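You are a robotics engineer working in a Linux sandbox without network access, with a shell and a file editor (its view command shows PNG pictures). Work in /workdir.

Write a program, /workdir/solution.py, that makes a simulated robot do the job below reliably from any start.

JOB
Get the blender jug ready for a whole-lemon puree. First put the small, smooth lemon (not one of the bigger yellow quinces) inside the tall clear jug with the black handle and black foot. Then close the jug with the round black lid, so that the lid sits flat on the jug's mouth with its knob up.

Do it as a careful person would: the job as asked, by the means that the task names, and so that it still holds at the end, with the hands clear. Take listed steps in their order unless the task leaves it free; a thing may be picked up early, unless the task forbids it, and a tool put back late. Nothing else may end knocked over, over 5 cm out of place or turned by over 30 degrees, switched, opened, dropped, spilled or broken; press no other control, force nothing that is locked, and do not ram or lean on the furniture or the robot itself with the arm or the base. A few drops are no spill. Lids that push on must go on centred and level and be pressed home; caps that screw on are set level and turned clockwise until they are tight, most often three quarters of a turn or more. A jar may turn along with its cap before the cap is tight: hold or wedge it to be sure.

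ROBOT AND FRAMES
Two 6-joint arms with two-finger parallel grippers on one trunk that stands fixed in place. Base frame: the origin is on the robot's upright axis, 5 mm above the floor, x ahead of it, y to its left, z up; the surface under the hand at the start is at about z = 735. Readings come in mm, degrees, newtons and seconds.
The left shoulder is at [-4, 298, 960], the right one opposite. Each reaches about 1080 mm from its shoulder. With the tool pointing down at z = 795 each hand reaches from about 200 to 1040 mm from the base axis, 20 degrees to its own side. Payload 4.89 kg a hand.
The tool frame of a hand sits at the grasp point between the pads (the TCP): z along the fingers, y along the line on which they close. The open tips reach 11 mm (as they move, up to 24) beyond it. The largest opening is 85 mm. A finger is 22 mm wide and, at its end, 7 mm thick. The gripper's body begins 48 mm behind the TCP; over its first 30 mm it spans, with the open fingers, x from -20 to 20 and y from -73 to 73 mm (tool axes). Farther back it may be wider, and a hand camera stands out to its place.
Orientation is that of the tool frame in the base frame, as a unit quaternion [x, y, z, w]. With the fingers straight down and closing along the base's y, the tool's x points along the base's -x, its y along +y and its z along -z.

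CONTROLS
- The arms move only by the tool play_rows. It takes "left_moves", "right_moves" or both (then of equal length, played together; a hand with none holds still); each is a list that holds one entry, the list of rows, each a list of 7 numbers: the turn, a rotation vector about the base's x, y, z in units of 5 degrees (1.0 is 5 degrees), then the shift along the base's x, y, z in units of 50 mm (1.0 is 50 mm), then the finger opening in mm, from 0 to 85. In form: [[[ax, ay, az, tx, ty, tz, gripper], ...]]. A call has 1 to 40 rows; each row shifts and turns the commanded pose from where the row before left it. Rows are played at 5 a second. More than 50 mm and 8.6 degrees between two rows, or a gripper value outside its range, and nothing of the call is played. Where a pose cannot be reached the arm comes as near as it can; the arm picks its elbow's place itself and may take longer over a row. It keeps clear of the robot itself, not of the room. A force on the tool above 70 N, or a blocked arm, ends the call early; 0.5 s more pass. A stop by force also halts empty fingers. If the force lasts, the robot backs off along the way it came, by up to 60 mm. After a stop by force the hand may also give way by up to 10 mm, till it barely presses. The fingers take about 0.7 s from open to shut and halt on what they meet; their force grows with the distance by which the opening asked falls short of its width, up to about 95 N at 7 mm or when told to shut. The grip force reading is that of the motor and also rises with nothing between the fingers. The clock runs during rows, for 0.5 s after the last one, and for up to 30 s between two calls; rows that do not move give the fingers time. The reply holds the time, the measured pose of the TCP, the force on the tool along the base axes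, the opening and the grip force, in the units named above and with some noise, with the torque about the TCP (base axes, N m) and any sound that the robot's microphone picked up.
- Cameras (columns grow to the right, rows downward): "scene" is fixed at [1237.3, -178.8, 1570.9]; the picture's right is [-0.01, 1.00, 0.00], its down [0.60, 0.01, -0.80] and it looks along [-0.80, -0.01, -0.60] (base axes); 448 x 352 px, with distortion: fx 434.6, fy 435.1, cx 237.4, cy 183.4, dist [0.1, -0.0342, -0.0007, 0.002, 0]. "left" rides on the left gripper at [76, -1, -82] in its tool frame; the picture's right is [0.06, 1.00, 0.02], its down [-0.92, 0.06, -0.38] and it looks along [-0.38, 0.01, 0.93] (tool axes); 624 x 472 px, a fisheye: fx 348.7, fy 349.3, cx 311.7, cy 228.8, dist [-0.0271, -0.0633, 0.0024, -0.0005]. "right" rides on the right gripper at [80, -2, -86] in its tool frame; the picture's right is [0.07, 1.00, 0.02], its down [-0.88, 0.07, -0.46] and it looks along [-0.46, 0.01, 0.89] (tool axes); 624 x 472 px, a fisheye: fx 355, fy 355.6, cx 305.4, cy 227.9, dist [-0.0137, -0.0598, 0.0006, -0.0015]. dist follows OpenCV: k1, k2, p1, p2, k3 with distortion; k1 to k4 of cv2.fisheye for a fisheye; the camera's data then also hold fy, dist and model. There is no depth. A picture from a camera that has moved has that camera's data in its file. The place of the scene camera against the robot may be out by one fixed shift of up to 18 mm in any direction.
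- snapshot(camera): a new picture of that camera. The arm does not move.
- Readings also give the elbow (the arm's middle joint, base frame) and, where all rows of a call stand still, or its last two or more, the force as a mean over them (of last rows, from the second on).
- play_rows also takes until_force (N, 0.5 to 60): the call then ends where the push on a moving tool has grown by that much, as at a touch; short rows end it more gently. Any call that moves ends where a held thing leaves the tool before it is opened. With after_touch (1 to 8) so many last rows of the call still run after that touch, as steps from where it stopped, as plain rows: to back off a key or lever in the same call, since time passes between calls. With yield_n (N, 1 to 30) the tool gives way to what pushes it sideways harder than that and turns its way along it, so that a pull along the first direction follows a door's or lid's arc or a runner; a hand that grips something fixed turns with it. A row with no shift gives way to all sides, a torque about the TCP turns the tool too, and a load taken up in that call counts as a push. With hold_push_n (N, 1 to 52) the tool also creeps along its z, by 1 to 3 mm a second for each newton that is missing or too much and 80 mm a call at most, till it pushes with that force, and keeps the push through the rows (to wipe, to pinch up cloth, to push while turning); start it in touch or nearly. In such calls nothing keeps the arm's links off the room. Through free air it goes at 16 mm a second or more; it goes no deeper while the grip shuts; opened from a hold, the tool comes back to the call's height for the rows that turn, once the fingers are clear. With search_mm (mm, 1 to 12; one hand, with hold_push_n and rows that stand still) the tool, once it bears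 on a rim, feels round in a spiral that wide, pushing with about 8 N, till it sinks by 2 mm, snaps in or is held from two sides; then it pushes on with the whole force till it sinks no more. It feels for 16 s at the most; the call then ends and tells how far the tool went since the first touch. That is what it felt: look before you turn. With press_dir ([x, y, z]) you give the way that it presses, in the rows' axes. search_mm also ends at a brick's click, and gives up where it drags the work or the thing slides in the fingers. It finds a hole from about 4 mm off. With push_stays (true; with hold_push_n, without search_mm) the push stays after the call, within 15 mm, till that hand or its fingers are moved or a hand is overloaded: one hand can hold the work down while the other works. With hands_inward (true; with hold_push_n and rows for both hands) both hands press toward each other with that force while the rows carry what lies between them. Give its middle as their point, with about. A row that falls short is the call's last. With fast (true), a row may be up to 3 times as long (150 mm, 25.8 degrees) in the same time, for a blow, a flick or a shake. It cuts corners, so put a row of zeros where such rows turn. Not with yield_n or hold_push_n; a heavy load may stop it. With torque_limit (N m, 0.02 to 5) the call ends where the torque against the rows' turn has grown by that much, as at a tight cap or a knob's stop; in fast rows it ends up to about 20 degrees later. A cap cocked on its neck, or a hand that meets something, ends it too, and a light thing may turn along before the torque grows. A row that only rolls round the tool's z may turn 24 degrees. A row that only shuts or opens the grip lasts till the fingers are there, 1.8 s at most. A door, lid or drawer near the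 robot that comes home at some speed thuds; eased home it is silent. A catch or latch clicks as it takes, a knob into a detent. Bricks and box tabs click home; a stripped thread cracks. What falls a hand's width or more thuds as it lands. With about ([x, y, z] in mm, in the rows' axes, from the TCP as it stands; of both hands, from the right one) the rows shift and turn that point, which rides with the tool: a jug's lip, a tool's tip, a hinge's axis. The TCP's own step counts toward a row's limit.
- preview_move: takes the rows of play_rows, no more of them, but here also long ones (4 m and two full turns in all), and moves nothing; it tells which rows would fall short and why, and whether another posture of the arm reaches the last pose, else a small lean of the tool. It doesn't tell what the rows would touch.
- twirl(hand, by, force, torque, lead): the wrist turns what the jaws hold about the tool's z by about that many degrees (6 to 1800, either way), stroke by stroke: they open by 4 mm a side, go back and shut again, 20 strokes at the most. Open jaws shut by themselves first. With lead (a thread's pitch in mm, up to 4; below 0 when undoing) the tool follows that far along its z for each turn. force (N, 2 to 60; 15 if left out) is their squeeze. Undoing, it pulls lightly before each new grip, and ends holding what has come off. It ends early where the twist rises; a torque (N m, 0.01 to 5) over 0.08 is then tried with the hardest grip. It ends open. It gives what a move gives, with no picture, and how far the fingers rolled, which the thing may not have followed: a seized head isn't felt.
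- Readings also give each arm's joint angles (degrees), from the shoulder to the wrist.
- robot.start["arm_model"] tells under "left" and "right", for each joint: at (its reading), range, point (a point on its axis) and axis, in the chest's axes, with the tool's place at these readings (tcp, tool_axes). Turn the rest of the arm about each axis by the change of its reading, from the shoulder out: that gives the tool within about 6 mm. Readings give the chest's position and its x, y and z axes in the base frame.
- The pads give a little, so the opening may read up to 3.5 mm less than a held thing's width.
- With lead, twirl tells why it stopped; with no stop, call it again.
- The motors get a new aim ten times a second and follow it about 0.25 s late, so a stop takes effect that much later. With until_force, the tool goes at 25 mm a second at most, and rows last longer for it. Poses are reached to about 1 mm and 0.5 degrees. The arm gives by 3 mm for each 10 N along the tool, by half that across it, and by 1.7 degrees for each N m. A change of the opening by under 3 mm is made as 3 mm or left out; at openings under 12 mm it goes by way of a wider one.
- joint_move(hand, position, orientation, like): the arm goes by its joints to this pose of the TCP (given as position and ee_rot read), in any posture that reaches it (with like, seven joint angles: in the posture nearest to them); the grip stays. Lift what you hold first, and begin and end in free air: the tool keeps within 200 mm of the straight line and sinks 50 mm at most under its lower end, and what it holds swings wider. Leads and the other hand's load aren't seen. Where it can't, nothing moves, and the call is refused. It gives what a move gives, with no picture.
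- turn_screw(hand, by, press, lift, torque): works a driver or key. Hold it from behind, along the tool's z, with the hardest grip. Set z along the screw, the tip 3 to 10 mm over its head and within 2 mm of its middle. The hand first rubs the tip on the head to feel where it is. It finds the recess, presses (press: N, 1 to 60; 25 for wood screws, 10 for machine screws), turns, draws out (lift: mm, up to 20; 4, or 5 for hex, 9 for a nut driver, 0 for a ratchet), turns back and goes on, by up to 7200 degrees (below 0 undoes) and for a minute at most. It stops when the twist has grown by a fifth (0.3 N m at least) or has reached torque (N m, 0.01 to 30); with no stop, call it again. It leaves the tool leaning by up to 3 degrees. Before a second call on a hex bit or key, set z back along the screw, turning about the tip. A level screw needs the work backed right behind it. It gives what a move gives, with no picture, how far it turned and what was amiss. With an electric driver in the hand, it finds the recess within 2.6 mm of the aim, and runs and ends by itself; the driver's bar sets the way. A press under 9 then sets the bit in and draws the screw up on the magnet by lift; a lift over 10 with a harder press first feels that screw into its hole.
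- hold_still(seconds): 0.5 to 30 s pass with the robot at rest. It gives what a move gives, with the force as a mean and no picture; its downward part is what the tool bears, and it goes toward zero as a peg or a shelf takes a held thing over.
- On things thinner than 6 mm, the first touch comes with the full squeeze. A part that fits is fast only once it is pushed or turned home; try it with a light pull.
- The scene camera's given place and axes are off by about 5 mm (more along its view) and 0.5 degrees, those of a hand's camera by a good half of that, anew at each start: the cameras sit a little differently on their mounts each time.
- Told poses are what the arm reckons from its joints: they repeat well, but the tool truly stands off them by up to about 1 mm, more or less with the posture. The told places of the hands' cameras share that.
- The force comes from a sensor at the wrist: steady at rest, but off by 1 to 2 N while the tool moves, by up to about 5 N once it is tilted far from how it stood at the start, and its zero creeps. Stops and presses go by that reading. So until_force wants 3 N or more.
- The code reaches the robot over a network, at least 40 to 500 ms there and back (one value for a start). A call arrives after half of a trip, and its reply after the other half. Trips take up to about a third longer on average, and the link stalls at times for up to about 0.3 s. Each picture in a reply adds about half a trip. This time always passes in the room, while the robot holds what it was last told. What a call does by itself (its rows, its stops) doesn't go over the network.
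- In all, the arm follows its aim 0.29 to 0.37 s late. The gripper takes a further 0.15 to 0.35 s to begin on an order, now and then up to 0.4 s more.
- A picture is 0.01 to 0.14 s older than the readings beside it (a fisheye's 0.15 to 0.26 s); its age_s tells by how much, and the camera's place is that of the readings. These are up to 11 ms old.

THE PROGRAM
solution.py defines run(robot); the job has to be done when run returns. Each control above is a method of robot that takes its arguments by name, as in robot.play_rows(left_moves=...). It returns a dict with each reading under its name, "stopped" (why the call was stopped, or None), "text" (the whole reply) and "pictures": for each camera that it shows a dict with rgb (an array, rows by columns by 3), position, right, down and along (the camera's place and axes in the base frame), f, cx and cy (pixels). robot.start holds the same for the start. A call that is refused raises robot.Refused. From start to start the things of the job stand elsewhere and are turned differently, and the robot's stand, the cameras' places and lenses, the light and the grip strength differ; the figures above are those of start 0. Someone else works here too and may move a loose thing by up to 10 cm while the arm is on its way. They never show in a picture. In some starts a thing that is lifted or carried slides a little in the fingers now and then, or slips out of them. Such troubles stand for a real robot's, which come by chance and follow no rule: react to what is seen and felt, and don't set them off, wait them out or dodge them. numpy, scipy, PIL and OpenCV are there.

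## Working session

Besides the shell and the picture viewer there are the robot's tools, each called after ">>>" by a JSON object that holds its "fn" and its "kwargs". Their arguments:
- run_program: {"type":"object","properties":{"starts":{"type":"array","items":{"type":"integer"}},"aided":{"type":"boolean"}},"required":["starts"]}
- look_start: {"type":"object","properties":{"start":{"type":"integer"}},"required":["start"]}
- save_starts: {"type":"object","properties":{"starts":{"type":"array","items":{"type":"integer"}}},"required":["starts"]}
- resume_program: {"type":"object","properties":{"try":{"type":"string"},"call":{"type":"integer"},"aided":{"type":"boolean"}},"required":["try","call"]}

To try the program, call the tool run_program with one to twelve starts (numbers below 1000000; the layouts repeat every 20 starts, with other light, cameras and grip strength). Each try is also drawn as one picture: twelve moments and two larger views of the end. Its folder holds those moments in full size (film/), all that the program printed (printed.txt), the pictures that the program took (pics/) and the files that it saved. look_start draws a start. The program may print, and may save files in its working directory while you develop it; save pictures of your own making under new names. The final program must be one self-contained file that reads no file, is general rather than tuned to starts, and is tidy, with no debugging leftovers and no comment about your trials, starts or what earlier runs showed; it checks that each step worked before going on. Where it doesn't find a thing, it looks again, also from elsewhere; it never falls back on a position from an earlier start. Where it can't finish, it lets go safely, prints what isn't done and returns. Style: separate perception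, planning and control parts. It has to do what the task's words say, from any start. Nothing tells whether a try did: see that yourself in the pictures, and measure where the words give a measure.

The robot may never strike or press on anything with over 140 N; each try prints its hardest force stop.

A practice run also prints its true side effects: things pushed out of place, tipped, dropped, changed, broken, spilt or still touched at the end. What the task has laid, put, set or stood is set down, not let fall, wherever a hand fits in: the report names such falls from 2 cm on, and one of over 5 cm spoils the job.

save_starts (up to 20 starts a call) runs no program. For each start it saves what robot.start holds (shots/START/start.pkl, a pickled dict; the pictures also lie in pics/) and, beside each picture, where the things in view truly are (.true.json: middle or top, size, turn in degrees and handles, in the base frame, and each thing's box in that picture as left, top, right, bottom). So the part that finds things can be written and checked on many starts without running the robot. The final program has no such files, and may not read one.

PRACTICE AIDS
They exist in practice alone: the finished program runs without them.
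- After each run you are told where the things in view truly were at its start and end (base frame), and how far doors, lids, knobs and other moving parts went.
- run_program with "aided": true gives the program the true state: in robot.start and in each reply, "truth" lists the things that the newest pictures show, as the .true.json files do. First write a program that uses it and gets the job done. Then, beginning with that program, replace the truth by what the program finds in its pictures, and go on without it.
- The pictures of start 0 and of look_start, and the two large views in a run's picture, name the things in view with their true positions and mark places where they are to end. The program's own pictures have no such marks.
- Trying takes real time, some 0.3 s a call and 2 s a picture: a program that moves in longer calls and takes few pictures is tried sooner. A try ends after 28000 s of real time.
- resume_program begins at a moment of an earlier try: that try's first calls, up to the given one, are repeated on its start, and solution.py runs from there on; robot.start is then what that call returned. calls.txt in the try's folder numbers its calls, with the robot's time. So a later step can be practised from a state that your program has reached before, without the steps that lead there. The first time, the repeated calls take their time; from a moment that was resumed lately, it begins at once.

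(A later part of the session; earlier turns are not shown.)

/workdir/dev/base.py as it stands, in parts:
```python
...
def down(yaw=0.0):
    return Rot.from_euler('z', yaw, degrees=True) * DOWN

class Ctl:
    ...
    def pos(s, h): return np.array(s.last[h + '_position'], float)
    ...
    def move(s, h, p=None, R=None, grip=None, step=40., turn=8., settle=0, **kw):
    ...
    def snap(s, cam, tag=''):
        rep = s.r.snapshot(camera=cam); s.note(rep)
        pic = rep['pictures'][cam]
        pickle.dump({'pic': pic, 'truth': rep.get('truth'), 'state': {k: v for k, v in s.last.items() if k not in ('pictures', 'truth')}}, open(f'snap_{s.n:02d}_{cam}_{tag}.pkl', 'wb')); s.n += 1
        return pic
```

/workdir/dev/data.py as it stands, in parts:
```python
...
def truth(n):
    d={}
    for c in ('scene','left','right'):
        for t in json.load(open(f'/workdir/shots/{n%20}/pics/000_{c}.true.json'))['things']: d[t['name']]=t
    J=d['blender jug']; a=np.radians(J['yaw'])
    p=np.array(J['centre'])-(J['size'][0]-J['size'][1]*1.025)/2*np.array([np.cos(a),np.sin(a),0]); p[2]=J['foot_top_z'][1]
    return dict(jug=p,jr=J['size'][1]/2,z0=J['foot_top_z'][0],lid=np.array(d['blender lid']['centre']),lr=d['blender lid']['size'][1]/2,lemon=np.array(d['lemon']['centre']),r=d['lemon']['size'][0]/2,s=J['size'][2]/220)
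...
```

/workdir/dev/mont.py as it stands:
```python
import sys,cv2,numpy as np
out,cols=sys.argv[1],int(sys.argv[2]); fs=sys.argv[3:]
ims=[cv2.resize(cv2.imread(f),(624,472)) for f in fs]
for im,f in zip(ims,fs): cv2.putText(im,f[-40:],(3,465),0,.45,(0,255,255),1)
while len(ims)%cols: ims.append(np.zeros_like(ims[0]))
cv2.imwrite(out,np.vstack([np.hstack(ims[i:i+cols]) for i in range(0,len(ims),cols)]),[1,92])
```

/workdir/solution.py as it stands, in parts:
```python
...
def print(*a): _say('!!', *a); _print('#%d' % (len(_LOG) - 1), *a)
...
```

```bash
cd /workdir && cut -c1-210 runs/008_start20/trace.txt | head -120
```

```text
  #1 l [ 339.3  199.6 1200.8] F [0.5, -0.5, -0.7] o 85 85.3 0.1   
  #2 snap left
  #3 l [ 620.5  260.1 1201.2] F [-1.2, 0.3, -0.5] o 85 85.3 0.0   
  #4 snap left
mount_error [-1.5 -1.   3.5]
  #5 r [ 339.8 -199.5 1200.8] F [0.0, -0.3, 0.2] o 85 85.3 0.0   
  #6 snap right
  #7 r [ 619.9 -259.8 1201.3] F [-0.7, 0.1, 0.1] o 85 85.3 0.1   
  #8 snap right
mount_error [1.8 0.5 2. ]
find_lid <[388.8 219.9 758.7] r78.4 s0.81 t0.0 err lid [-4.2 -3.1  2.7]>
find_jug_feet [[[465.   20.  768.2], 0.23], [[ 660.  -720.   768.2], 0.09], [[825.  895.  768.2], 0.08]]
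  #9 r [ 380.  -480.  1124.9] F [0.2, 0.3, 0.2] o 85 85.3 0.2   
  #10 l [ 467.5  -31.9 1097.3] F [0.3, 0.4, -0.3] o 85 85.3 0.2   
  #11 snap left
  #12 l [ 516.7   18.6 1097.4] F [0.0, -0.7, -0.6] o 85 85.3 0.1   
  #13 snap left
track_disc <[466.6  23.3 957.1] r73.7 s0.88 t0.0 err jug [-2.2 -0.8  2.1]>
track_disc <[466.6  25.9 957.1] r73.7 s0.76 t0.0 err jug [-2.2  1.9  2.1]>
measure_disc <[467.2  23.2 955.3] r74.5 s0.88 t0.0 err jug [-1.6 -0.8  0.3]>
is_mouth True
holds_lemon False
likely_lemons [<[ 661.8 -488.6  774.4] r34.5 s0.71 err mon [-3.2  3.4  7.4]>, <[982.4  92.3 775.3] r35.4 s0.76>, <[ 328.2 -520.9  774. ] r34.0 s0.57>, <[920.4 787.7 776.3] r36.4 s0.86>]
  #14 l [ 380.3  479.  1124.8] F [-0.1, -0.3, -0.8] o 85 85.3 0.0   
  #15 r [ 668.2 -429.3  944.9] F [0.0, -0.1, 0.0] o 85 85.3 0.1   
  #16 snap right
  #17 r [ 655.1 -548.3  944.4] F [-0.1, -0.3, 0.1] o 85 85.3 0.0   
  #18 snap right
  #19 r [ 740.8 -497.5  944.4] F [-0.5, -0.6, -0.4] o 85 85.3 0.0   
  #20 snap right
likely_lemons [<[ 662.8 -491.6  771.5] r31.6 s0.93 err mon [-2.2  0.4  4.5]>, <[ 714.  -553.2  775.8] r35.8 s0.96 err mon [ 49.  -61.2   8.8]>, <[ 615.  -598.1  780.4] r40.5 s0.85 err mon [ -50.  -106.1   13.4]
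measure_ball <[ 662.8 -492.1  768.7] r32.2 s0.75 err mon [-2.2 -0.1  1.7]>
lemon_doubt 0.27
plan_lemon_grasp <[ 659.6 -488.6  778.5] cam 132 from 132 lean 32>
  #21 r [ 740.7 -497.4  944.3] F [-0.5, -0.4, -0.4] o 77 77.1 0.0   
  #22 r [ 624.9 -448.9  862.9] F [0.6, 0.0, 0.7] o 77 77.1 0.0   
  #23 snap right
track_ball <[ 663.4 -490.5  767.5] r32.2 s0.94 err mon [-1.6  1.5  0.5]>
  #24 r [ 660.8 -487.4  776.9] F [0.3, -0.1, 0.4] o 77 77.1 0.2 {'until_force': 6}  
  #25 snap right
track_ball <[ 663.4 -490.7  767.2] r32.2 s0.91 err mon [-1.6  1.3  0.2]>
  #26 r [ 660.5 -487.   777.6] F [-0.8, 1.2, 2.7] o 56 58.8 15.3   
  #27 r [ 660.3 -486.8  778. ] F [-0.6, 1.3, 4.4] o 53 56.8 31.3   
  #28 snap right
  #29 r [ 650.3 -475.1  802.3] F [0.5, 0.2, -1.2] o 53 56.8 31.1   
  #30 snap right
leaves_came_along False
track_ball <[ 652.7 -478.2  791.7] r32.2 s0.93 err mon [-2.3  1.8  0.7]>
  #31 r [ 624.3 -448.9  862.6] F [0.3, 0.4, -1.0] o 53 56.8 30.2   
     ~moved lid [-100.  529. -206.] 0
     ~moved bottle cap [-392.  186.    0.] 0
  #32 r [ 466.5   23.4 1075.2] F [-0.2, 0.2, -1.0] o 53 56.8 30.9   
     ~moved lid [ 100. -529.  206.] 0
     ~moved jar lid [-118.  306.  -74.] 0
     ~moved lid [-100.  529. -206.] 0
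  #33 snap right
track_ball <[ 464.6   21.7 1063.9] r32.2 s0.95 err mon [-1.4 -1.3  1.9]>
track_disc <[370.2  79.4 955.3] r74.5 s0.32 t0.0 err jug [-98.6  55.4   0.3]>
!! Trouble: the jug is no longer under the hand.
     ~moved bottle cap [ 392. -186.    0.] 180
  #34 r [ 624.8 -448.4  861.7] F [0.3, -0.1, -0.2] o 53 56.8 28.6   
  #35 r [ 661.1 -486.9  778.1] F [0.7, -0.1, 1.1] o 53 56.8 28.0 {'until_force': 4} stopped in row 22 (right hand): the force on the tool changed by as much as was asked; the commanded pose now lies on the row'
  #36 r [ 661.  -486.7  778.3] F [0.6, 0.6, 0.7] o 77 77.6 0.5   
  #37 r [ 625.  -447.8  862. ] F [0.5, 0.0, -0.2] o 77 77.6 0.0   
  #38 r [ 625.  -447.8  861.9] F [0.5, 0.0, -0.4] o 85 85.3 0.0   
  #39 l [ 419.6  520.2 1200.6] F [0.0, -1.4, -0.2] o 85 85.3 0.1   
  #40 snap left
  #41 l [ 660.2  400.  1201.1] F [-0.3, -0.8, -0.3] o 85 85.3 0.1   
  #42 snap left
     ~moved lid [ 100. -529.  206.] 0
  #43 l [ 580.1  169.9 1201.6] F [-1.0, 0.2, 0.0] o 85 85.3 0.1   
  #44 snap left
  #45 l [ 300.2  230.4 1201.1] F [0.6, -0.6, -0.1] o 85 85.3 0.0   
  #46 snap left
     ~moved jar lid [ 118. -306.   74.] 0
  #47 r [ 419.7 -519.4 1201. ] F [0.2, -0.5, -0.4] o 85 85.3 0.2   
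  #48 snap right
  #49 r [ 660.4 -400.4 1200.7] F [-0.3, -0.2, -0.1] o 85 85.3 0.0   
  #50 snap right
  #51 r [ 579.8 -170.  1201.6] F [0.3, -0.4, -0.3] o 85 85.3 0.1   
  #52 snap right
  #53 r [ 299.6 -230.4 1201.2] F [-0.4, -0.4, 0.1] o 85 85.3 0.0   
  #54 snap right
find_lid <[388.9 221.  756.1] r79.5 s0.88 t0.0 err lid [-4.1 -2.   0.1]>
find_jug_feet [[[465.   20.  768.2], 0.23], [[825.  895.  768.2], 0.09], [[ 650.  -710.   768.2], 0.07]]
  #55 r [ 380.1 -480.3 1124.7] F [-0.1, -0.2, -0.1] o 85 85.3 0.1   
  #56 l [ 470.1  -28.6 1095.2] F [0.0, -0.1, -0.7] o 85 85.3 0.1   
  #57 snap left
  #58 l [ 518.6   22.2 1095.4] F [-0.3, 0.0, -0.8] o 85 85.3 0.1   
  #59 snap left
track_disc <[467.2  23.3 955.3] r74.5 s0.89 t0.0 err jug [-1.6 -0.7  0.3]>
track_disc <[467.2  23.3 955.3] r74.5 s0.93 t0.0 err jug [-1.7 -0.8  0.3]>
measure_disc <[467.2  23.3 955.6] r74.4 s0.91 t0.0 err jug [-1.7 -0.7  0.6]>
is_mouth True
holds_lemon False
likely_lemons [<[ 666.  -483.8  771.6] r31.7 s0.68 err mon [-4.   0.2  5.6]>, <[867.4  81.2 775.7] r35.8 s0.71>, <[455.5 785.3 769.5] r29.6 s0.79>, <[921.1 790.2 776.8] r36.8 s0.89>]
  #60 l [ 379.8  479.3 1125.4] F [-0.6, -0.3, -0.5] o 85 85.3 0.1   
  #61 r [ 672.4 -424.3  941. ] F [0.3, -0.5, 0.3] o 85 85.3 0.1   
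  #62 snap right
  #63 r [ 659.6 -543.6  942. ] F [0.2, -0.1, 0.0] o 85 85.3 0.1   
  #64 snap right
  #65 r [ 745.7 -491.6  941.4] F [-0.3, -0.5, -0.6] o 85 85.3 0.1   
  #66 snap right
likely_lemons [<[ 668.7 -484.9  771.3] r31.3 s0.83 err mon [-1.3 -0.9  5.3]>, <[ 714.1 -552.9  775.7] r35.8 s0.92 err mon [ 44.1 -68.9   9.7]>, <[ 615.  -597.7  780.4] r40.5 s0.88 err mon [ -55.  -113.7   14.4]
measure_ball <[ 668.6 -484.6  766.6] r32.0 s0.73 err mon [-1.4 -0.6  0.6]>
lemon_doubt 0.35
plan_lemon_grasp <[ 665.4 -481.   776.4] cam 132 from 132 lean 32>
  #67 r [ 745.5 -491.9  941.4] F [-0.4, -0.5, -0.6] o 77 77.1 0.0   
  #68 r [ 629.6 -441.6  861.4] F [1.0, -0.2, 0.3] o 77 77.1 0.1   
  #69 snap right
track_ball <[ 668.8 -483.9  766.2] r32.0 s0.85 err mon [-1.2  0.1  0.2]>
  #70 r [ 665.8 -479.3  774.7] F [-0.2, 0.2, 0.5] o 77 77.1 0.1 {'until_force': 6}  
  #71 snap right
track_ball <[ 668.5 -483.1  766.4] r32.0 s0.85 err mon [-1.5  0.9  0.4]>
  #72 r [ 665.4 -478.7  775.6] F [-0.4, 0.7, 3.0] o 56 58.8 13.2   
  #73 r [ 665.4 -478.8  776.1] F [-1.2, 1.7, 3.6] o 53 57.3 32.9   
  #74 snap right
  #75 r [ 654.4 -468.   800.2] F [0.3, 0.0, -1.1] o 53 56.8 33.1   
  #76 snap right
leaves_came_along False
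```

View /workdir/runs/008_start21/film.png

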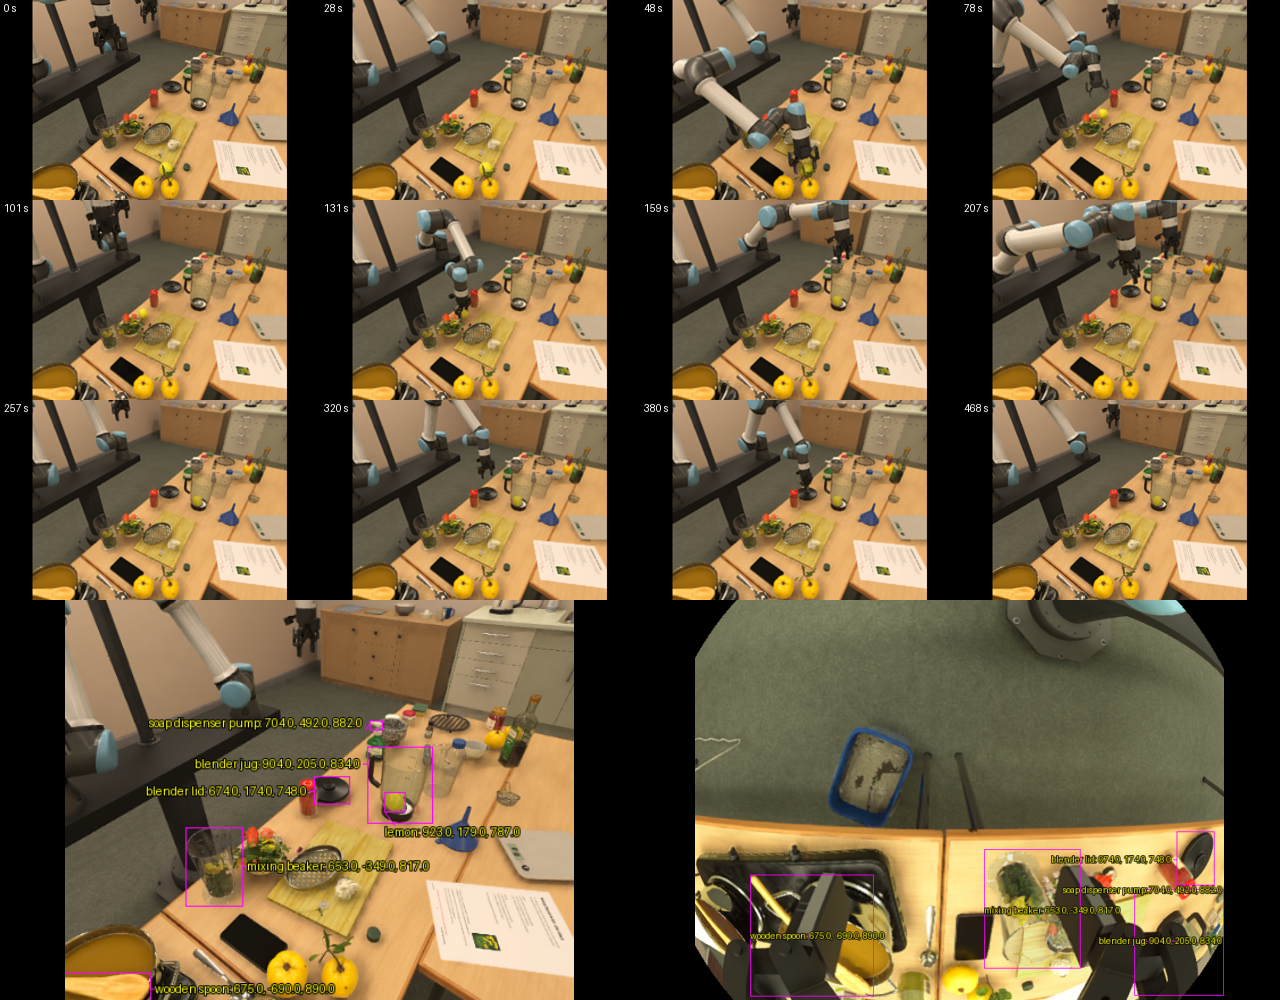

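```bash
cd /workdir && cat > dev/tr.sh <<'E'
#!/bin/sh
# tr.sh run from to
awk -v a=$2 -v b=$3 '/^  #/{n=substr($1,2)+0} n>=a&&n<=b' /workdir/runs/$1/trace.txt | grep -v -E "~moved (lid|jar lid|bottle cap|screw cap) " | cut -c1-${4:-170}
E
chmod +x dev/tr.sh; dev/tr.sh 008_start21 89 95; echo; dev/tr.sh 008_start21 117 125; echo; dev/tr.sh 008_start22 50 56;  dev/tr.sh 008_start22 85 122
```

```text
  #89 l [ 635.5  244.  1055.9] F [-0.2, 0.1, 0.1] o 70 70.0 0.0   
  #90 snap left
  #91 l [ 660.4  361.  1056. ] F [0.2, -0.2, -0.2] o 70 70.0 0.0   
  #92 snap left
track_disc <[667.5 298.  746.3] r77.5 s1.00 t0.0 err lid [-0.5  1.  -1.7]>
measure_disc <[667.4 298.2 747.6] r76.8 s1.00 t0.0 err lid [-0.6  1.2 -0.4]>
fit_outline <[667.1 298.  747.6] r76.7 s1.00 t1.5 err lid [-0.9  1.  -0.4]>
sits_flat False
plan_lid_grasp <[666.6 297.8 769.9] cam 170 from 174 lean 13>
  #93 l [ 660.3  360.8 1056.1] F [0.0, -0.2, -0.4] o 72 72.8 0.2   
     ~moved blender lid [ 20. -60.   0.] 0
  #94 l [665.  297.7 814.7] F [-0.7, 0.0, 0.9] o 72 72.8 0.1   
  #95 snap left
track_disc <[676.4 294.7 747.8] r76.7 s0.02 t1.5 err lid [-11.6  57.7  -0.2]>
!! Trouble: the lid has moved.

  #117 l [686.8 237.6 814.3] F [-0.2, -0.5, 0.7] o 73 73.1 0.2   
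  #118 snap left
track_disc <[689.6 236.9 746.6] r76.8 s1.00 t1.0 err lid [ 1.6 -0.1 -1.4]>
  #119 l [688.8 237.  803.7] F [-0.4, -0.6, 0.8] o 73 73.1 0.0   
  #120 l [690.3 237.1 771.1] F [-0.4, -0.3, 1.1] o 73 73.1 0.3 {'until_force': 4} stopped in row 9 (left hand): the force on the tool changed by as much as was asked; the
  #121 l [689.6 236.6 777.5] F [-0.7, -0.1, 0.0] o 73 73.1 0.1   
  #122 l [689.6 236.7 777.7] F [-0.6, -0.1, -0.2] o 0 52.7 45.5   
  #123 l [688.9 237.6 803.5] F [-0.5, -0.4, -1.8] o 0 52.7 45.9   
  #124 l [688.2 237.2 921.6] F [-0.8, -0.9, -0.2] o 0 26.5 1.4  stopped in row 6 (left hand): the held thing left the tool; the commanded pose is now the measured one 
!! Trouble: the left arm was stopped: stopped in row 6 (left hand): the held thing left the tool; the commanded pose is now the measured one.
  #125 r [ 380.2 -479.8 1108.4] F [-0.2, -0.4, 0.4] o 85 85.3 0.1   

  #50 l [ 375.7  272.2 1079.4] F [0.0, -0.6, 0.5] o 85 85.1 0.1   
  #51 snap left
  #52 l [ 406.4  388.  1078. ] F [-0.5, -1.2, 0.1] o 85 85.1 0.0   
  #53 snap left
track_disc <[411.4 324.6 769. ] r79.3 s1.00 t0.0 err lid [ 0.4 -1.4 -5. ]>
measure_disc <[410.5 325.3 772. ] r78.7 s1.00 t0.0 err lid [-0.5 -0.7 -2. ]>
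fit_outline <[410.4 325.2 772. ] r78.6 s1.00 t0.5 err lid [-0.6 -0.8 -2. ]>
sits_flat False
plan_lid_grasp <[410.2 325.2 794.8] cam 160 from -154 lean 0>
  #54 l [ 406.3  387.9 1078.1] F [-0.8, -1.1, 0.4] o 74 74.5 0.0   
     ~moved blender lid [ 34. -48.   0.] 0
  #55 l [409.7 324.9 839.9] F [-0.4, -0.6, 0.9] o 74 74.5 0.1   
  #56 snap left
track_disc <[421.6 310.1 772. ] r78.6 s0.03 t0.5 err lid [-23.4  32.1  -2. ]>
!! Trouble: the lid has moved.
  #85 snap left
track_disc <[444.9 276.  769.4] r78.6 s1.00 t0.0 err lid [-0.1 -2.  -4.6]>
measure_disc <[443.8 277.1 773.4] r78.4 s1.00 t0.0 err lid [-1.2 -0.9 -0.6]>
fit_outline <[443.8 277.  773.4] r78.4 s1.00 t0.1 err lid [-1.2 -1.  -0.6]>
sits_flat False
plan_lid_grasp <[443.8 277.  796.1] cam 160 from -88 lean 0>
  #86 l [ 447.   337.5 1079.4] F [-0.6, -0.8, 0.2] o 74 74.5 0.0   
  #87 l [444.  277.1 841. ] F [-0.2, -0.5, 0.4] o 74 74.5 0.0   
  #88 snap left
track_disc <[445.9 276.9 773.4] r78.4 s1.00 t0.1 err lid [ 0.9 -1.1 -0.6]>
  #89 l [445.8 276.9 831.5] F [-0.1, -0.4, 0.8] o 74 74.5 0.0   
  #90 l [446.2 276.6 794.3] F [0.6, 0.5, 2.2] o 74 74.5 0.1 {'until_force': 4} stopped in row 10 (left hand): the force on the tool changed by as much as was asked; the c
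  #91 l [445.8 277.1 800.2] F [0.0, -0.6, -0.3] o 74 74.5 0.1   
  #92 l [445.8 277.1 800.4] F [-3.2, 0.5, 7.1] o 0 53.6 92.3   
  #93 l [446.  276.4 831.9] F [0.0, -0.1, -1.2] o 0 53.6 91.8   
  #94 l [ 445.4  276.6 1090.9] F [0.0, -0.5, -1.3] o 0 53.6 91.7   
  #95 l [ 555.4    6.3 1061.5] F [-0.2, -0.5, -0.2] o 0 53.6 92.3   
  #96 snap left
fit_tilted_lid <[ 555.4    6.6 1036.2] r78.4 s0.99 t0.5 err lid [ 0.4 -0.4  1.2]>
  #97 l [ 554.4    6.5 1030.4] F [0.2, -0.5, -0.2] o 0 53.6 91.8   
  #98 snap right
looks_unchanged True
  #99 snap left
fit_tilted_lid <[ 554.1    6.7 1004.6] r78.4 s0.99 t0.4 err lid [ 0.1 -0.3  0.6]>
  #100 l [ 555.1    6.2 1024.7] F [-0.3, -0.3, -0.6] o 0 53.6 91.9   
  #101 l [ 554.7    5.6 1006.2] F [0.0, -0.4, 0.8] o 0 53.6 92.3 {'until_force': 5} stopped in row 6 (left hand): the force on the tool changed by as much as was asked; t
  #102 l [ 554.4    6.1 1005.7] F [-2.6, 2.3, 19.2] o 0 53.6 92.5 {'hold_push_n': 20, 'press_dir': [0, 0, -1]}  
  #103 l [ 554.4    6.  1005.7] F [-2.2, 1.7, 14.9] o 0 53.6 92.1   
  #104 l [ 554.4    6.1 1005.7] F [-0.4, -0.4, 0.4] o 74 74.5 0.1   
  #105 l [ 554.4    6.1 1016.4] F [0.0, -0.9, 0.1] o 74 74.5 0.7   
!! Trouble: the left arm fell short of its aim.
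  #106 l [ 555.3    6.7 1025.2] F [-0.6, -0.8, -0.3] o 74 74.5 0.1   
  #107 l [ 555.2    6.6 1025.2] F [-0.3, -0.4, -0.1] o 85 85.1 0.2   
  #108 l [ 380.   479.3 1134.9] F [-0.2, -0.8, -0.1] o 85 85.1 0.2   
  #109 l [ 340.4  200.5 1256.1] F [-0.2, -0.1, -0.2] o 85 85.1 0.1   
  #110 snap left
  #111 l [ 619.8  259.4 1255.7] F [-0.7, 0.0, 0.5] o 85 85.1 0.1   
  #112 snap left
  #113 r [ 339.7 -200.1 1256.4] F [-0.1, 0.0, -0.3] o 85 85.1 0.0   
  #114 snap right
  #115 r [ 619.7 -259.9 1255.2] F [0.0, -0.5, 0.2] o 85 85.1 0.2   
  #116 snap right
  #117 r [ 379.5 -480.  1135.9] F [0.5, 0.3, 0.4] o 85 85.1 0.0   
  #118 l [ 525.2  -27.3 1088.2] F [0.1, -0.1, 0.8] o 85 85.1 0.0   
  #119 snap left
  #120 l [ 583.3   40.9 1087.1] F [-0.3, -0.4, -0.2] o 85 85.1 0.0   
  #121 snap left
track_disc <[553.6   5.4 977.1] r78.4 s0.96 t0.0 err lid [-0.4 -0.6 -1.9]>
measure_disc <[553.5   6.2 979.4] r78.3 s0.98 t0.0 err lid [-0.5  0.2  0.4]>
fit_outline <[553.4   6.2 979.4] r78.3 s0.98 t0.1 err lid [-0.6  0.2  0.4]>
sits_flat True
  #122 l [ 379.7  479.2 1134.2] F [0.1, -1.1, 0.6] o 85 85.1 0.1   
!! Done: the lemon is in the jug and the lid sits flat on its mouth.
```

```bash
cd /workdir && ls runs/008_start22/pics/*.png | tr '\n' ' ' | sed 's/runs.008_start22.pics.//g'; python3 dev/mont.py v/a.jpg 3 runs/008_start20/pics/033_right.png runs/008_start21/pics/095_left.png runs/008_start22/pics/056_left.png
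```

```text
000_left.png 000_right.png 000_scene.png 002_left.png 005_left.png 007_right.png 009_right.png 014_left.png 016_left.png 020_right.png 023_right.png 025_right.png 029_right.png 032_right.png 034_right.png 037_right.png 041_right.png 043_right.png 047_right.png 051_right.png 053_right.png 057_left.png 060_left.png 062_right.png 065_left.png 067_left.png 071_left.png 076_left.png 078_left.png 081_left.png 083_left.png 086_right.png 088_right.png 090_right.png 093_right.png 097_left.png 099_left.png 101_right.png 104_left.png 106_left.png 109_left.png 119_left.png 121_right.png 122_left.png 135_left.png 138_left.png 140_right.png 142_right.png 146_left.png 148_left.png [ WARN:0@0.015] global loadsave.cpp:275 findDecoder imread_('runs/008_start21/pics/095_left.png'): can't open/read file: check file path/integrity
Traceback (most recent call last):
  File "/workdir/dev/mont.py", line 3, in <module>
    ims=[cv2.resize(cv2.imread(f),(624,472)) for f in fs]
         ~~~~~~~~~~^^^^^^^^^^^^^^^^^^^^^^^^^
cv2.error: OpenCV(4.12.0) /io/opencv/modules/imgproc/src/resize.cpp:4208: error: (-215:Assertion failed) !ssize.empty() in function 'resize'
```

View /workdir/v/a.jpg

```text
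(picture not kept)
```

```bash
cd /workdir && rm -f v/*.jpg; cat > dev/log.py <<'E'
import pickle,glob,cv2,numpy as np
def load(run):
    L=pickle.load(open(f'/workdir/runs/{run}/log.pkl','rb'))
    fs=[f for f in sorted(glob.glob(f'/workdir/runs/{run}/pics/*.png')) if '/000_' not in f]; i=0
    for name,kw,d in L:
        for c,p in d['pictures'].items():
            if name=='start': p['file']=f'/workdir/runs/{run}/pics/000_{c}.png'
            elif i<len(fs):
                assert fs[i].endswith(c+'.png'); p['file']=fs[i]; i+=1
    return L
def pic(L,n,cam=None):
    d=L[n][2]; c=cam or list(d['pictures'])[0]; p=dict(d['pictures'][c]); p['rgb']=cv2.imread(p['file'])[...,::-1].copy(); return c,p
if __name__=='__main__':
    import sys,os
    out,cols=sys.argv[1],int(sys.argv[2]); ims=[]; sc=float(os.environ.get('SC',0.7))
    if os.path.exists(out): os.remove(out)
    for a in sys.argv[3:]:
        run,ns=a.split(':'); L=load(run)
        for n in ns.split(','):
            im=cv2.resize(pic(L,int(n))[1]['rgb'][...,::-1],(int(624*sc),int(472*sc)),interpolation=cv2.INTER_AREA); cv2.putText(im,f'{run}:{n}',(3,12),0,.45,(0,255,255),1); ims.append(im)
    while len(ims)%cols: ims.append(np.zeros_like(ims[0]))
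    cv2.imwrite(out,np.vstack([np.hstack(ims[i:i+cols]) for i in range(0,len(ims),cols)]),[1,92])
E
grep -B5 "^!! Trouble: the left arm was stopped" runs/008_start21/trace.txt | grep -v '^!!' | cut -c1-110; sed -n 8,16p runs/008_start21/calls.txt | cut -c1-150; python3 dev/log.py v/a.jpg 3 008_start20:33 008_start21:118 008_start22:96
```

```text
  #120 l [690.3 237.1 771.1] F [-0.4, -0.3, 1.1] o 73 73.1 0.3 {'until_force': 4} stopped in row 9 (left hand)
  #121 l [689.6 236.6 777.5] F [-0.7, -0.1, 0.0] o 73 73.1 0.1   
  #122 l [689.6 236.7 777.7] F [-0.6, -0.1, -0.2] o 0 52.7 45.5   
  #123 l [688.9 237.6 803.5] F [-0.5, -0.4, -1.8] o 0 52.7 45.9   
  #124 l [688.2 237.2 921.6] F [-0.8, -0.9, -0.2] o 0 26.5 1.4  stopped in row 6 (left hand): the held thing l
--
  #161 l [683.1 224.9 806.1] F [-0.4, -0.2, 0.6] o 72 73.1 0.1   
  #162 l [684.  224.5 771.3] F [0.1, 0.1, 1.2] o 72 73.1 0.5 {'until_force': 4} stopped in row 9 (left hand): 
  #163 l [684.  224.6 777. ] F [-0.2, -0.1, -0.2] o 72 73.1 0.1   
  #164 l [684.  224.6 777.2] F [-1.0, -0.4, 0.6] o 0 52.4 45.3   
  #165 l [683.3 224.8 805.9] F [-0.5, 0.0, -0.1] o 0 41.5 0.9  stopped in row 5 (left hand): the held thing le
--
  #195 l [683.1 195.6 804.3] F [-0.2, 0.2, 0.7] o 73 73.1 0.1   
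  #196 l [684.6 195.9 771.2] F [0.1, 0.4, 1.4] o 73 73.1 0.0 {'until_force': 4} stopped in row 9 (left hand): 
  #197 l [683.7 195.2 777.4] F [-0.6, 0.3, 0.0] o 73 73.1 0.0   
  #198 l [683.8 195.2 777.5] F [-0.5, 0.1, 0.1] o 0 52.4 45.4   
  #199 l [683.5 195.4 803.6] F [-0.7, 0.3, -0.3] o 0 38.8 1.4  stopped in row 5 (left hand): the held thing le
--
  #237 l [678.2 182.2 804.6] F [-0.3, 0.0, 0.6] o 72 72.4 0.0   
  #238 l [678.5 183.  771.1] F [0.0, 0.0, 1.5] o 72 72.4 0.1 {'until_force': 4} stopped in row 9 (left hand): 
  #239 l [678.4 182.9 777.2] F [-0.2, 0.3, -0.2] o 72 72.4 0.1   
  #240 l [678.4 182.9 777.3] F [-0.3, -0.1, 0.4] o 0 52.4 44.7   
  #241 l [678.1 182.9 804.5] F [-0.2, 0.2, -0.6] o 0 38.4 1.8  stopped in row 5 (left hand): the held thing le
8 11.6 s snapshot
9 17.4 s play_rows
10 20.5 s play_rows
11 20.6 s snapshot
12 22.2 s play_rows
13 22.2 s snapshot
14 28.4 s play_rows
15 33.4 s play_rows
16 33.5 s snapshot
```

View /workdir/v/a.jpg

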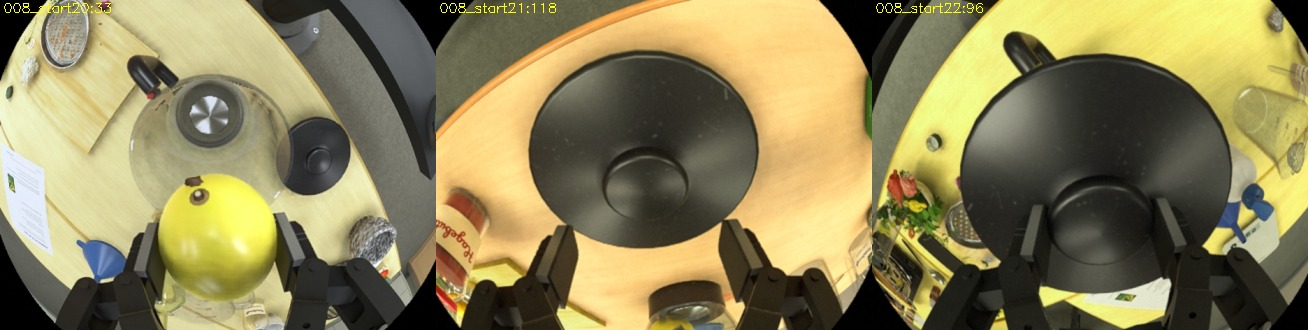

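```bash
cd /workdir && cat > dev/e6.py <<'E'

def run(robot):
    c = Ctl(robot); out = []
    LID = lambda: np.array(c.truth['blender lid']['centre'], float)
    def jugaxis():
        J = c.truth['blender jug']; a = np.radians(J['yaw'])
        p = np.array(J['centre']) - (J['size'][0] - J['size'][1]*1.025) / 2 * np.array([np.cos(a), np.sin(a), 0]); p[2] = J['foot_top_z'][1]
        return p
    c.move('right', [380, -480, c.pos('right')[2]])
    lt = c.truth['blender lid']['foot_top_z'][1]; s = c.truth['blender lid']['size'][1] / 155
    c.move('left', LID() + [0, 0, 330], down()); c.move('left', LID() + [0, 0, 70], down(), settle=2); c.snap('left')
    at = lambda h: [*LID()[:2], lt + h]
    out.append(('s', s, lt))
    for o in (20, 14, 9, 5):
        c.move('left', at(25), grip=56 * s + o, settle=2)
        c.move('left', at(-15), until_force=4, step=3); out.append(('touch', o, round(c.pos('left')[2] - lt, 1)))
        c.move('left', at(25))
    for h in (18, 15, 12, 10, 8, 6, 4, 2):
        c.move('left', at(25), grip=56 * s + 14, settle=1); c.snap('left'); c.move('left', at(h), settle=2); p = c.pos('left')
        c.move('left', grip=0, settle=3); a = (c.last['left_opening'], c.last['left_contact_force'][2], round(c.pos('left')[2] - lt, 1))
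        c.move('left', p + [0, 0, 12], settle=3); c.move('left', p + [0, 0, 6], settle=1); c.move('left', p + [0, 0, 18], settle=4); c.snap('left')
        out.append(('grip', h, a, c.last['left_opening'], 'lid rose', c.truth['blender lid']['foot_top_z'][1] - lt, 'hand', round(c.pos('left')[2] - lt - a[2], 1), c.truth['blender lid']['tilt']))
        if c.last['left_opening'] > 30: c.move('left', p, step=5, settle=1)
        c.move('left', grip=56 * s + 14, settle=1); c.move('left', p + [0, 0, 25])
    if jugaxis()[0] < 800:
        c.snap('left'); c.move('left', at(5), settle=2); c.move('left', grip=0, settle=2); c.move('left', at(300), step=20); c.snap('left')
        J = jugaxis(); c.move('left', J + [0, 0, 90]); c.snap('scene')
        for off in ((0, 0), (2, 0), (-2, 0), (0, 3), (0, -3), (4, 0), (-4, 0), (0, 5), (0, -5)):
            c.snap('scene'); J2 = jugaxis()
            c.move('left', J + [*off, 58], settle=2); c.move('left', J + [*off, 20], until_force=5, step=5); z = c.pos('left')[2] - J[2]
            c.move('left', settle=8, hold_push_n=20)
            out.append(('seat', off, round(z, 1), round(c.pos('left')[2] - J[2], 1), c.last['left_contact_force'], 'jug', np.round(J2 - J))); c.move('left', c.pos('left') + [0, 0, 35], step=10, settle=1)
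        c.move('left', J + [0, 0, 58], settle=2); c.move('left', J + [0, 0, 20], until_force=5, step=5); c.move('left', grip=75, settle=1); c.move('left', J + [0, 0, 120])
    print(' ' * 2500)
    open('out.txt', 'w').write('\n'.join(' '.join(str(x) for x in o) for o in out).replace('np.float64', ''))
E
cat dev/base.py dev/e6.py > solution.py
```

```text
(no output)
```

>>> {"fn": "run_program", "kwargs": {"starts": [21,13], "aided": true}}

```text
start 21: the program ran to its end; ended at 134 s after 102 calls; force stops 0; side effects: the hand isn't clear of blender lid; picture: runs/009_start21/film.png
truly, at the start (base frame, mm): lemon middle [983.0, -331.0, 759.0], turned -93.0 degrees; blender jug middle [904.0, 205.0, 834.0], turned 178.0 degrees; blender lid middle [668.0, 297.0, 748.0], turned 174.0 degrees; jar lid middle [672.0, 41.0, 845.0], turned -157.0 degrees; red rose middle [651.0, -208.0, 803.0], turned -93.0 degrees; pink rose middle [672.0, -172.0, 801.0], turned -93.0 degrees; evening primrose flower middle [700.0, -208.0, 798.0], turned -91.0 degrees; pink yarrow sprig middle [649.0, -255.0, 766.0], turned -93.0 degrees; open primrose flower middle [657.0, -354.0, 818.0], turned -93.0 degrees; short yarrow sprig middle [665.0, -197.0, 764.0], turned -93.0 degrees; white yarrow sprig middle [668.0, -273.0, 775.0], turned -91.0 degrees; mixing beaker middle [653.0, -349.0, 817.0], turned -155.0 degrees; mint sprig middle [737.0, -204.0, 768.0], turned -95.0 degrees; soap dispenser pump middle [704.0, 492.0, 882.0], slid to -0.0 (shut 0.0, open 13.0); patterned bowl middle [697.0, -234.0, 755.0], turned -93.0 degrees; marigold sprig middle [693.0, -271.0, 772.0], turned -92.0 degrees
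truly, at the end (base frame, mm): lemon middle [983.0, -331.0, 759.0], turned -93.0 degrees; blender jug middle [904.0, 205.0, 834.0], turned 178.0 degrees; blender lid middle [672.0, 280.0, 748.0], turned 173.0 degrees; soap dispenser middle [714.0, 490.0, 794.0], turned -8.0 degrees; soap dispenser pump middle [704.0, 492.0, 882.0], slid to -0.0 (shut 0.0, open 13.0); jam jar middle [672.0, 41.0, 787.0], turned -157.0 degrees; jar lid middle [672.0, 41.0, 845.0], turned -157.0 degrees; measuring jug middle [1002.0, 410.0, 798.0], turned 104.0 degrees; mortar middle [714.0, 658.0, 771.0], turned -87.0 degrees; bottle cap middle [662.0, -98.0, 736.0], turned -93.0 degrees; pestle middle [902.0, 607.0, 748.0], turned -72.0 degrees; rose petal middle [751.0, -129.0, 734.0], turned -93.0 degrees; stock bottle middle [1017.0, 558.0, 794.0], turned -49.0 degrees; screw cap middle [1017.0, 558.0, 852.0], turned -49.0 degrees
truly, parts that move: soap dispenser pump slides from 0 (shut) to 13 (open) mm: -0 at the start, -0 to -0 on the way, -0 at the end

start 13: the program ran to its end; ended at 263 s after 159 calls; force stops 0; side effects: none; picture: runs/009_start13/film.png
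truly, at the start (base frame, mm): lemon middle [796.0, -267.0, 760.0], turned -85.0 degrees; blender jug middle [466.0, 159.0, 827.0], turned -145.0 degrees; blender lid middle [453.0, 343.0, 750.0], turned -9.0 degrees; jar lid middle [648.0, 275.0, 851.0], turned -86.0 degrees; screw cap middle [703.0, 155.0, 867.0], turned 167.0 degrees; pink rose middle [503.0, -168.0, 799.0], turned -85.0 degrees; red rose middle [489.0, -202.0, 802.0], turned -85.0 degrees; evening primrose flower middle [532.0, -196.0, 795.0], turned -83.0 degrees; jam jar middle [648.0, 275.0, 792.0], turned -86.0 degrees; mallow flower middle [557.0, -179.0, 785.0], turned -86.0 degrees; open primrose flower middle [513.0, -329.0, 813.0], turned -85.0 degrees; short yarrow sprig middle [500.0, -190.0, 765.0], turned -85.0 degrees; mint sprig middle [564.0, -187.0, 768.0], turned -86.0 degrees; peppermint sprig middle [502.0, -323.0, 801.0], turned -85.0 degrees; mixing beaker middle [509.0, -325.0, 812.0], turned -147.0 degrees; pink yarrow sprig middle [493.0, -243.0, 766.0], turned -85.0 degrees
truly, at the end (base frame, mm): lemon middle [796.0, -267.0, 760.0], turned -85.0 degrees; blender jug middle [467.0, 159.0, 827.0], turned -145.0 degrees; blender lid middle [486.0, 168.0, 929.0], turned -15.0 degrees; lid safety pin middle [431.0, 134.0, 915.0], slid to 3.4 (shut 0.0, open 5.0); jar lid middle [648.0, 275.0, 851.0], turned -86.0 degrees; screw cap middle [703.0, 155.0, 867.0], turned 167.0 degrees; jam jar middle [648.0, 275.0, 792.0], turned -86.0 degrees; stock bottle middle [703.0, 155.0, 804.0], turned 167.0 degrees; wooden spoon middle [572.0, -622.0, 888.0], turned 33.0 degrees; measuring jug middle [730.0, 367.0, 805.0], turned 171.0 degrees; bottle cap middle [485.0,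 -103.0, 741.0], turned -85.0 degrees; open primrose flower middle [513.0, -329.0, 813.0], turned -85.0 degrees; pink rose middle [503.0, -168.0, 799.0], turned -85.0 degrees; wide cooking pot middle [595.0, -596.0, 838.0], turned -85.0 degrees; mixing beaker middle [509.0, -325.0, 812.0], turned -147.0 degrees; peppermint sprig middle [502.0, -323.0, 801.0], turned -85.0 degrees
truly, parts that move: lid safety pin slides from 0 (shut) to 5 (open) mm: -0 at the start, -0 to 3.5 on the way, 3.4 at the end
```

```bash
cd /workdir && tail -n 30 runs/009_start*/out.txt
```

```text
==> runs/009_start13/out.txt <==
s 0.864516129032258 768.0
touch 20 4.0
touch 14 5.5
touch 9 6.9
touch 5 7.5
grip 18 (47.5, 0.4, (18.7)) 47.5 lid rose 18.0 hand 17.7 0
grip 15 (47.5, 1.1, (14.8)) 47.5 lid rose 18.0 hand 17.2 0
grip 12 (47.5, 0.6, (11.9)) 47.5 lid rose 18.0 hand 17.9 0
grip 10 (47.5, 0.8, (10.3)) 0.0 lid rose 0.0 hand 13.6 0
grip 8 (47.5, 5.1, (8.8)) 47.5 lid rose 18.0 hand 17.4 0
grip 6 (47.5, 9.8, (8.8)) 47.5 lid rose 15.0 hand 14.9 0
grip 4 (47.5, 13.9, (8.7)) 47.5 lid rose 15.0 hand 15.0 0
grip 2 (47.5, 20.8, (9.0)) 47.5 lid rose 16.0 hand 15.3 0
seat (0, 0) 40.3 40.3 [-3.2, 1.0, 19.0] jug [0. 0. 0.]
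seat (2, 0) 40.4 40.4 [-3.6, 2.0, 19.3] jug [0. 0. 0.]
seat (-2, 0) 40.3 40.3 [-3.6, 1.5, 19.5] jug [0. 0. 0.]
seat (0, 3) 40.2 40.2 [-0.2, 0.2, 19.0] jug [0. 0. 0.]
seat (0, -3) 48.5 48.4 [-3.7, 2.1, 21.4] jug [1. 0. 0.]
seat (4, 0) 48.7 48.6 [-3.6, 1.7, 19.1] jug [1. 0. 0.]
seat (-4, 0) 48.6 48.5 [-0.2, 0.7, 18.6] jug [1. 0. 0.]
seat (0, 5) 48.7 48.6 [-3.6, 1.3, 19.5] jug [1. 0. 0.]
seat (0, -5) 48.4 48.3 [-3.6, 1.4, 19.7] jug [1. 0. 0.]
==> runs/009_start21/out.txt <==
s 0.9741935483870968 768.0
touch 20 -0.1
touch 14 1.9
touch 9 3.4
touch 5 4.7
grip 18 (0.0, 11.9, (23.9)) 0.0 lid rose 0.0 hand 12.3 0
grip 15 (54.1, 0.9, (15.6)) 54.1 lid rose 18.0 hand 17.5 0
grip 12 (54.1, 0.2, (12.4)) 54.1 lid rose 18.0 hand 18.0 0
grip 10 (54.1, 0.8, (10.3)) 54.1 lid rose 18.0 hand 17.4 0
grip 8 (54.1, 4.4, (8.3)) 0.0 lid rose 0.0 hand 15.6 0
grip 6 (53.7, 3.0, (6.3)) 53.7 lid rose 18.0 hand 17.4 0
grip 4 (53.7, 2.4, (6.1)) 53.7 lid rose 16.0 hand 15.4 0
grip 2 (53.7, 7.7, (5.8)) 53.7 lid rose 15.0 hand 15.0 0
```

```bash
cd /workdir && for s in 13 21; do grep -B7 -A3 "left the tool" runs/009_start$s/printed.txt | sed 's/left to//; s/stop None//' | cut -c1-170; echo; done; grep -n "to \[" runs/009_start21/printed.txt | awk '{print $3,$4,$5}' | sed 's/\[ */[/' | cut -d' ' -f1,2 | uniq
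```

```text
 [541.2 352.3 797.8] at [540.9 353.1 797.8] F [0.0, 0.4, -1.6] open 47.5 34.4  t 74.8 []
 [541.2 352.3 779.8] at [541.6 352.2 780.1] F [0.3, 0.4, -0.9] open 47.5 34.0  t 77.3 []
 None at [541.6 352.2 780.2] F [0.1, 0.8, 0.2] open 62.4 0.1  t 79.2 []
 [541.2 352.3 804.8] at [540.6 351.6 805.1] F [0.2, 0.4, -0.4] open 62.4 0.0  t 80.3 []
 [542. 352. 793.] at [541.7 352.5 792.6] F [-0.2, 0.1, 0.3] open 62.4 0.0  t 81.7 []
 [542. 352. 778.] at [542.7 352.2 778.2] F [0.2, 0.6, 0.0] open 62.4 0.1  t 83.9 []
 None at [542.6 352.1 778.3] F [-0.4, 0.5, 0.8] open 47.5 34.6  t 86.3 []
 [542.7 352.2 790.2] at [542.7 351.9 791.9] F [0.1, 0.2, 3.3] open 0.0 24.6 stop stopped in row 4 (left hand): the held thing left the tool; the commanded pose is now the
 [542.7 352.2 784.2] at [542.7 351.9 791.8] F [-4.6, -0.2, 20.9] open 0.0 24.9  t 89.7 []
 [542.7 352.2 796.2] at [542.7 352.  791.9] F [-2.7, -2.2, 11.7] open 0.0 24.8  t 91.7 []
 None at [542.4 352.  791.8] F [-0.1, 0.6, -0.3] open 62.4 0.0  t 94.8 []
--
 [483.2 172.4 980. ] at [483.2 173.1 980.1] F [0.5, 0.2, -0.8] open 46.4 32.4  t 196.7 []
 [483.2 172.4 942. ] at [483.4 172.2 962.3] F [-0.4, 0.1, 1.0] open 46.4 31.6 stop stopped in row 6 (left hand): the force on the tool changed by as much as was asked; th
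 None at [483.5 172.1 962.3] F [-3.6, 1.5, 19.5] open 46.4 32.1  t 201.5 []
 [483.5 172.1 997.3] at [483.  172.4 989.1] F [0.4, 0.1, -1.1] open 46.4 32.1  t 203.4 []
 [485.2 175.4 980. ] at [484.8 175.1 980.5] F [0.1, 0.1, -1.7] open 46.4 32.2  t 205.5 []
 [485.2 175.4 942. ] at [485.8 174.9 962.2] F [0.4, -0.4, 0.3] open 46.4 31.7 stop stopped in row 6 (left hand): the force on the tool changed by as much as was asked; th
 None at [485.7 174.9 962.2] F [-0.2, 0.2, 19.0] open 46.4 31.7  t 210.4 []
 [485.7 174.9 997.2] at [485.9 174.9 989.5] F [0.1, 0.0, -0.6] open 36.8 0.0 stop stopped in row 5 (left hand): the held thing left the tool; the commanded pose is now th
 [485.2 169.4 980. ] at [485.4 169.4 980. ] F [0.2, 0.2, 0.4] open 0.0 28.4  t 214.6 []
 [485.2 169.4 942. ] at [485.3 169.5 970.5] F [0.6, -0.3, 0.5] open 0.0 25.1 stop stopped in row 4 (left hand): the force on the tool changed by as much as was asked; the
 None at [485.4 169.4 970.4] F [-3.7, 2.1, 21.4] open 0.0 24.8  t 219.1 []

 [668. 297. 793.] at [667.7 296.9 793.2] F [-0.2, 0.1, 0.1] open 63.2 0.0  t 22.6 []
 [668. 297. 793.] at [668.3 297.4 792.9] F [0.1, 0.3, -0.1] open 59.2 0.1  t 23.9 []
 [668. 297. 753.] at [668.5 297.2 772.7] F [0.5, 0.0, 0.7] open 59.2 0.1 stop stopped in row 10 (left hand): the force on the tool changed by as much as was asked; the co
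 [668. 297. 793.] at [667.7 297.  792.6] F [0.3, 0.5, -0.3] open 59.2 0.0  t 27.4 []
 [668. 297. 793.] at [667.7 297.  792.6] F [0.0, 0.2, -0.5] open 69.4 0.0  t 29.3 []
 [668. 297. 786.] at [668.  296.7 786.3] F [0.1, -0.1, 0.8] open 69.4 0.0  t 30.7 []
 None at [669.4 296.9 791.9] F [-0.9, 0.3, 11.9] open 0.0 35.8  t 33.0 []
 [668.  296.7 798.3] at [667.1 296.6 792.8] F [0.1, 0.2, 0.0] open 0.0 34.5 stop stopped in row 4 (left hand): the held thing left the tool; the commanded pose is now the
 [668.  296.7 792.3] at [668.  297.2 792.3] F [0.0, 0.2, 0.2] open 0.0 34.5  t 35.2 []
 [668.  296.7 804.3] at [668.3 296.1 804.2] F [0.2, 0.1, -0.5] open 0.0 34.6  t 37.0 []
 None at [668.3 296.2 804.2] F [0.2, 0.0, -0.3] open 68.7 0.1  t 39.0 []
--
 [669.7 284.8 796.2] at [669.4 284.8 795.7] F [0.1, 0.2, -1.8] open 54.1 45.4  t 75.3 []
 [669.7 284.8 778.2] at [669.9 285.  778.4] F [0.0, 0.1, -0.9] open 54.1 45.2  t 77.1 []
 None at [669.8 284.9 778.4] F [0.1, 0.2, 0.4] open 68.7 0.2  t 78.8 []
 [669.7 284.8 803.2] at [670.2 284.  803.6] F [-0.2, -0.1, -0.5] open 68.7 0.0  t 79.8 []
 [669. 285. 793.] at [669.2 285.7 793.1] F [-0.2, 0.0, 0.6] open 68.7 0.1  t 80.8 []
 [669. 285. 776.] at [668.2 285.  776.1] F [-0.2, 0.3, 0.6] open 68.7 0.1  t 82.3 []
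 None at [668.4 285.1 776.3] F [-0.5, 1.5, 4.4] open 54.1 45.4  t 84.2 []
 [668.2 285.  788.1] at [668.4 284.7 792.3] F [0.5, 0.4, 3.8] open 20.4 4.8 stop stopped in row 4 (left hand): the held thing left the tool; the commanded pose is now the
 [668.2 285.  782.1] at [668.5 284.6 791.9] F [-4.4, -1.5, 27.4] open 0.0 36.3  t 86.9 []
 [668.2 285.  794.1] at [668.5 284.6 791.9] F [-3.5, -1.6, 23.2] open 0.0 35.8  t 88.6 []
 None at [668.4 284.6 792.1] F [0.2, 0.3, -0.1] open 69.4 0.0  t 91.5 []

[380. -480.
[668. 297.
[668. 296.7
[669. 285.
[669.8 284.9
[669. 285.
[669.7 284.9
[669. 285.
[669.7 284.8
[669. 285.
[668.2 285.
[671. 282.
[670.8 282.1
[671. 282.
[670.5 281.5
[671. 281.
[671. 280.8
```

```bash
cd /workdir && cat > dev/e7.py <<'E'

def run(robot):
    c = Ctl(robot); out = []
    LID = lambda: np.array(c.truth['blender lid']['centre'], float)
    c.move('right', [380, -480, c.pos('right')[2]])
    lt = c.truth['blender lid']['foot_top_z'][1]; s = c.truth['blender lid']['size'][1] / 155; home = LID()
    c.move('left', LID() + [0, 0, 330], down()); c.move('left', LID() + [0, 0, 70], down(), settle=2, grip=56 * s + 18); c.snap('left')
    at = lambda h: np.array([*LID()[:2], lt + h])
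    for yaw in (-10, 0, 8):
      for lean in (12, 0, 6):
        for dx in (0, 5, -3):
            R = Rot.from_euler("ZY", [yaw, 180 - lean], degrees=True); o = R.apply([dx, 0, 0]) * [1, 1, 0]; l0 = LID()
            c.move('left', at(40) + o, R, settle=1); c.move('left', at(9.5) + o, R, settle=2); p = c.pos('left')
            c.move('left', grip=0, settle=2); a = c.last['left_opening']
            c.move('left', p + [0, 0, 30], step=12, settle=2)
            if not c.last['stopped']: c.move('left', p + [0, 0, 80], step=25, settle=3)
            st = c.last['stopped']; c.snap('left')
            out.append((yaw, lean, dx, a, 'LOST' if st else c.last['left_opening'], 'rose', LID() - l0, 'hand', round(c.pos('left')[2] - p[2], 1), c.truth['blender lid']['tilt']))
            if not st: c.move('left', p + (home - l0) * [1, 1, 0], step=20, settle=1)
            c.move('left', grip=56 * s + 18, settle=1); c.move('left', c.pos('left') + [0, 0, 25]); c.snap('left')
    print(' ' * 2500)
    open('out.txt', 'w').write('\n'.join(' '.join(str(x) for x in o) for o in out).replace('np.float64', ''))
E
cat dev/base.py dev/e7.py | sed 's/^        pickle.dump.*$//' > solution.py
```

```text
(no output)
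```

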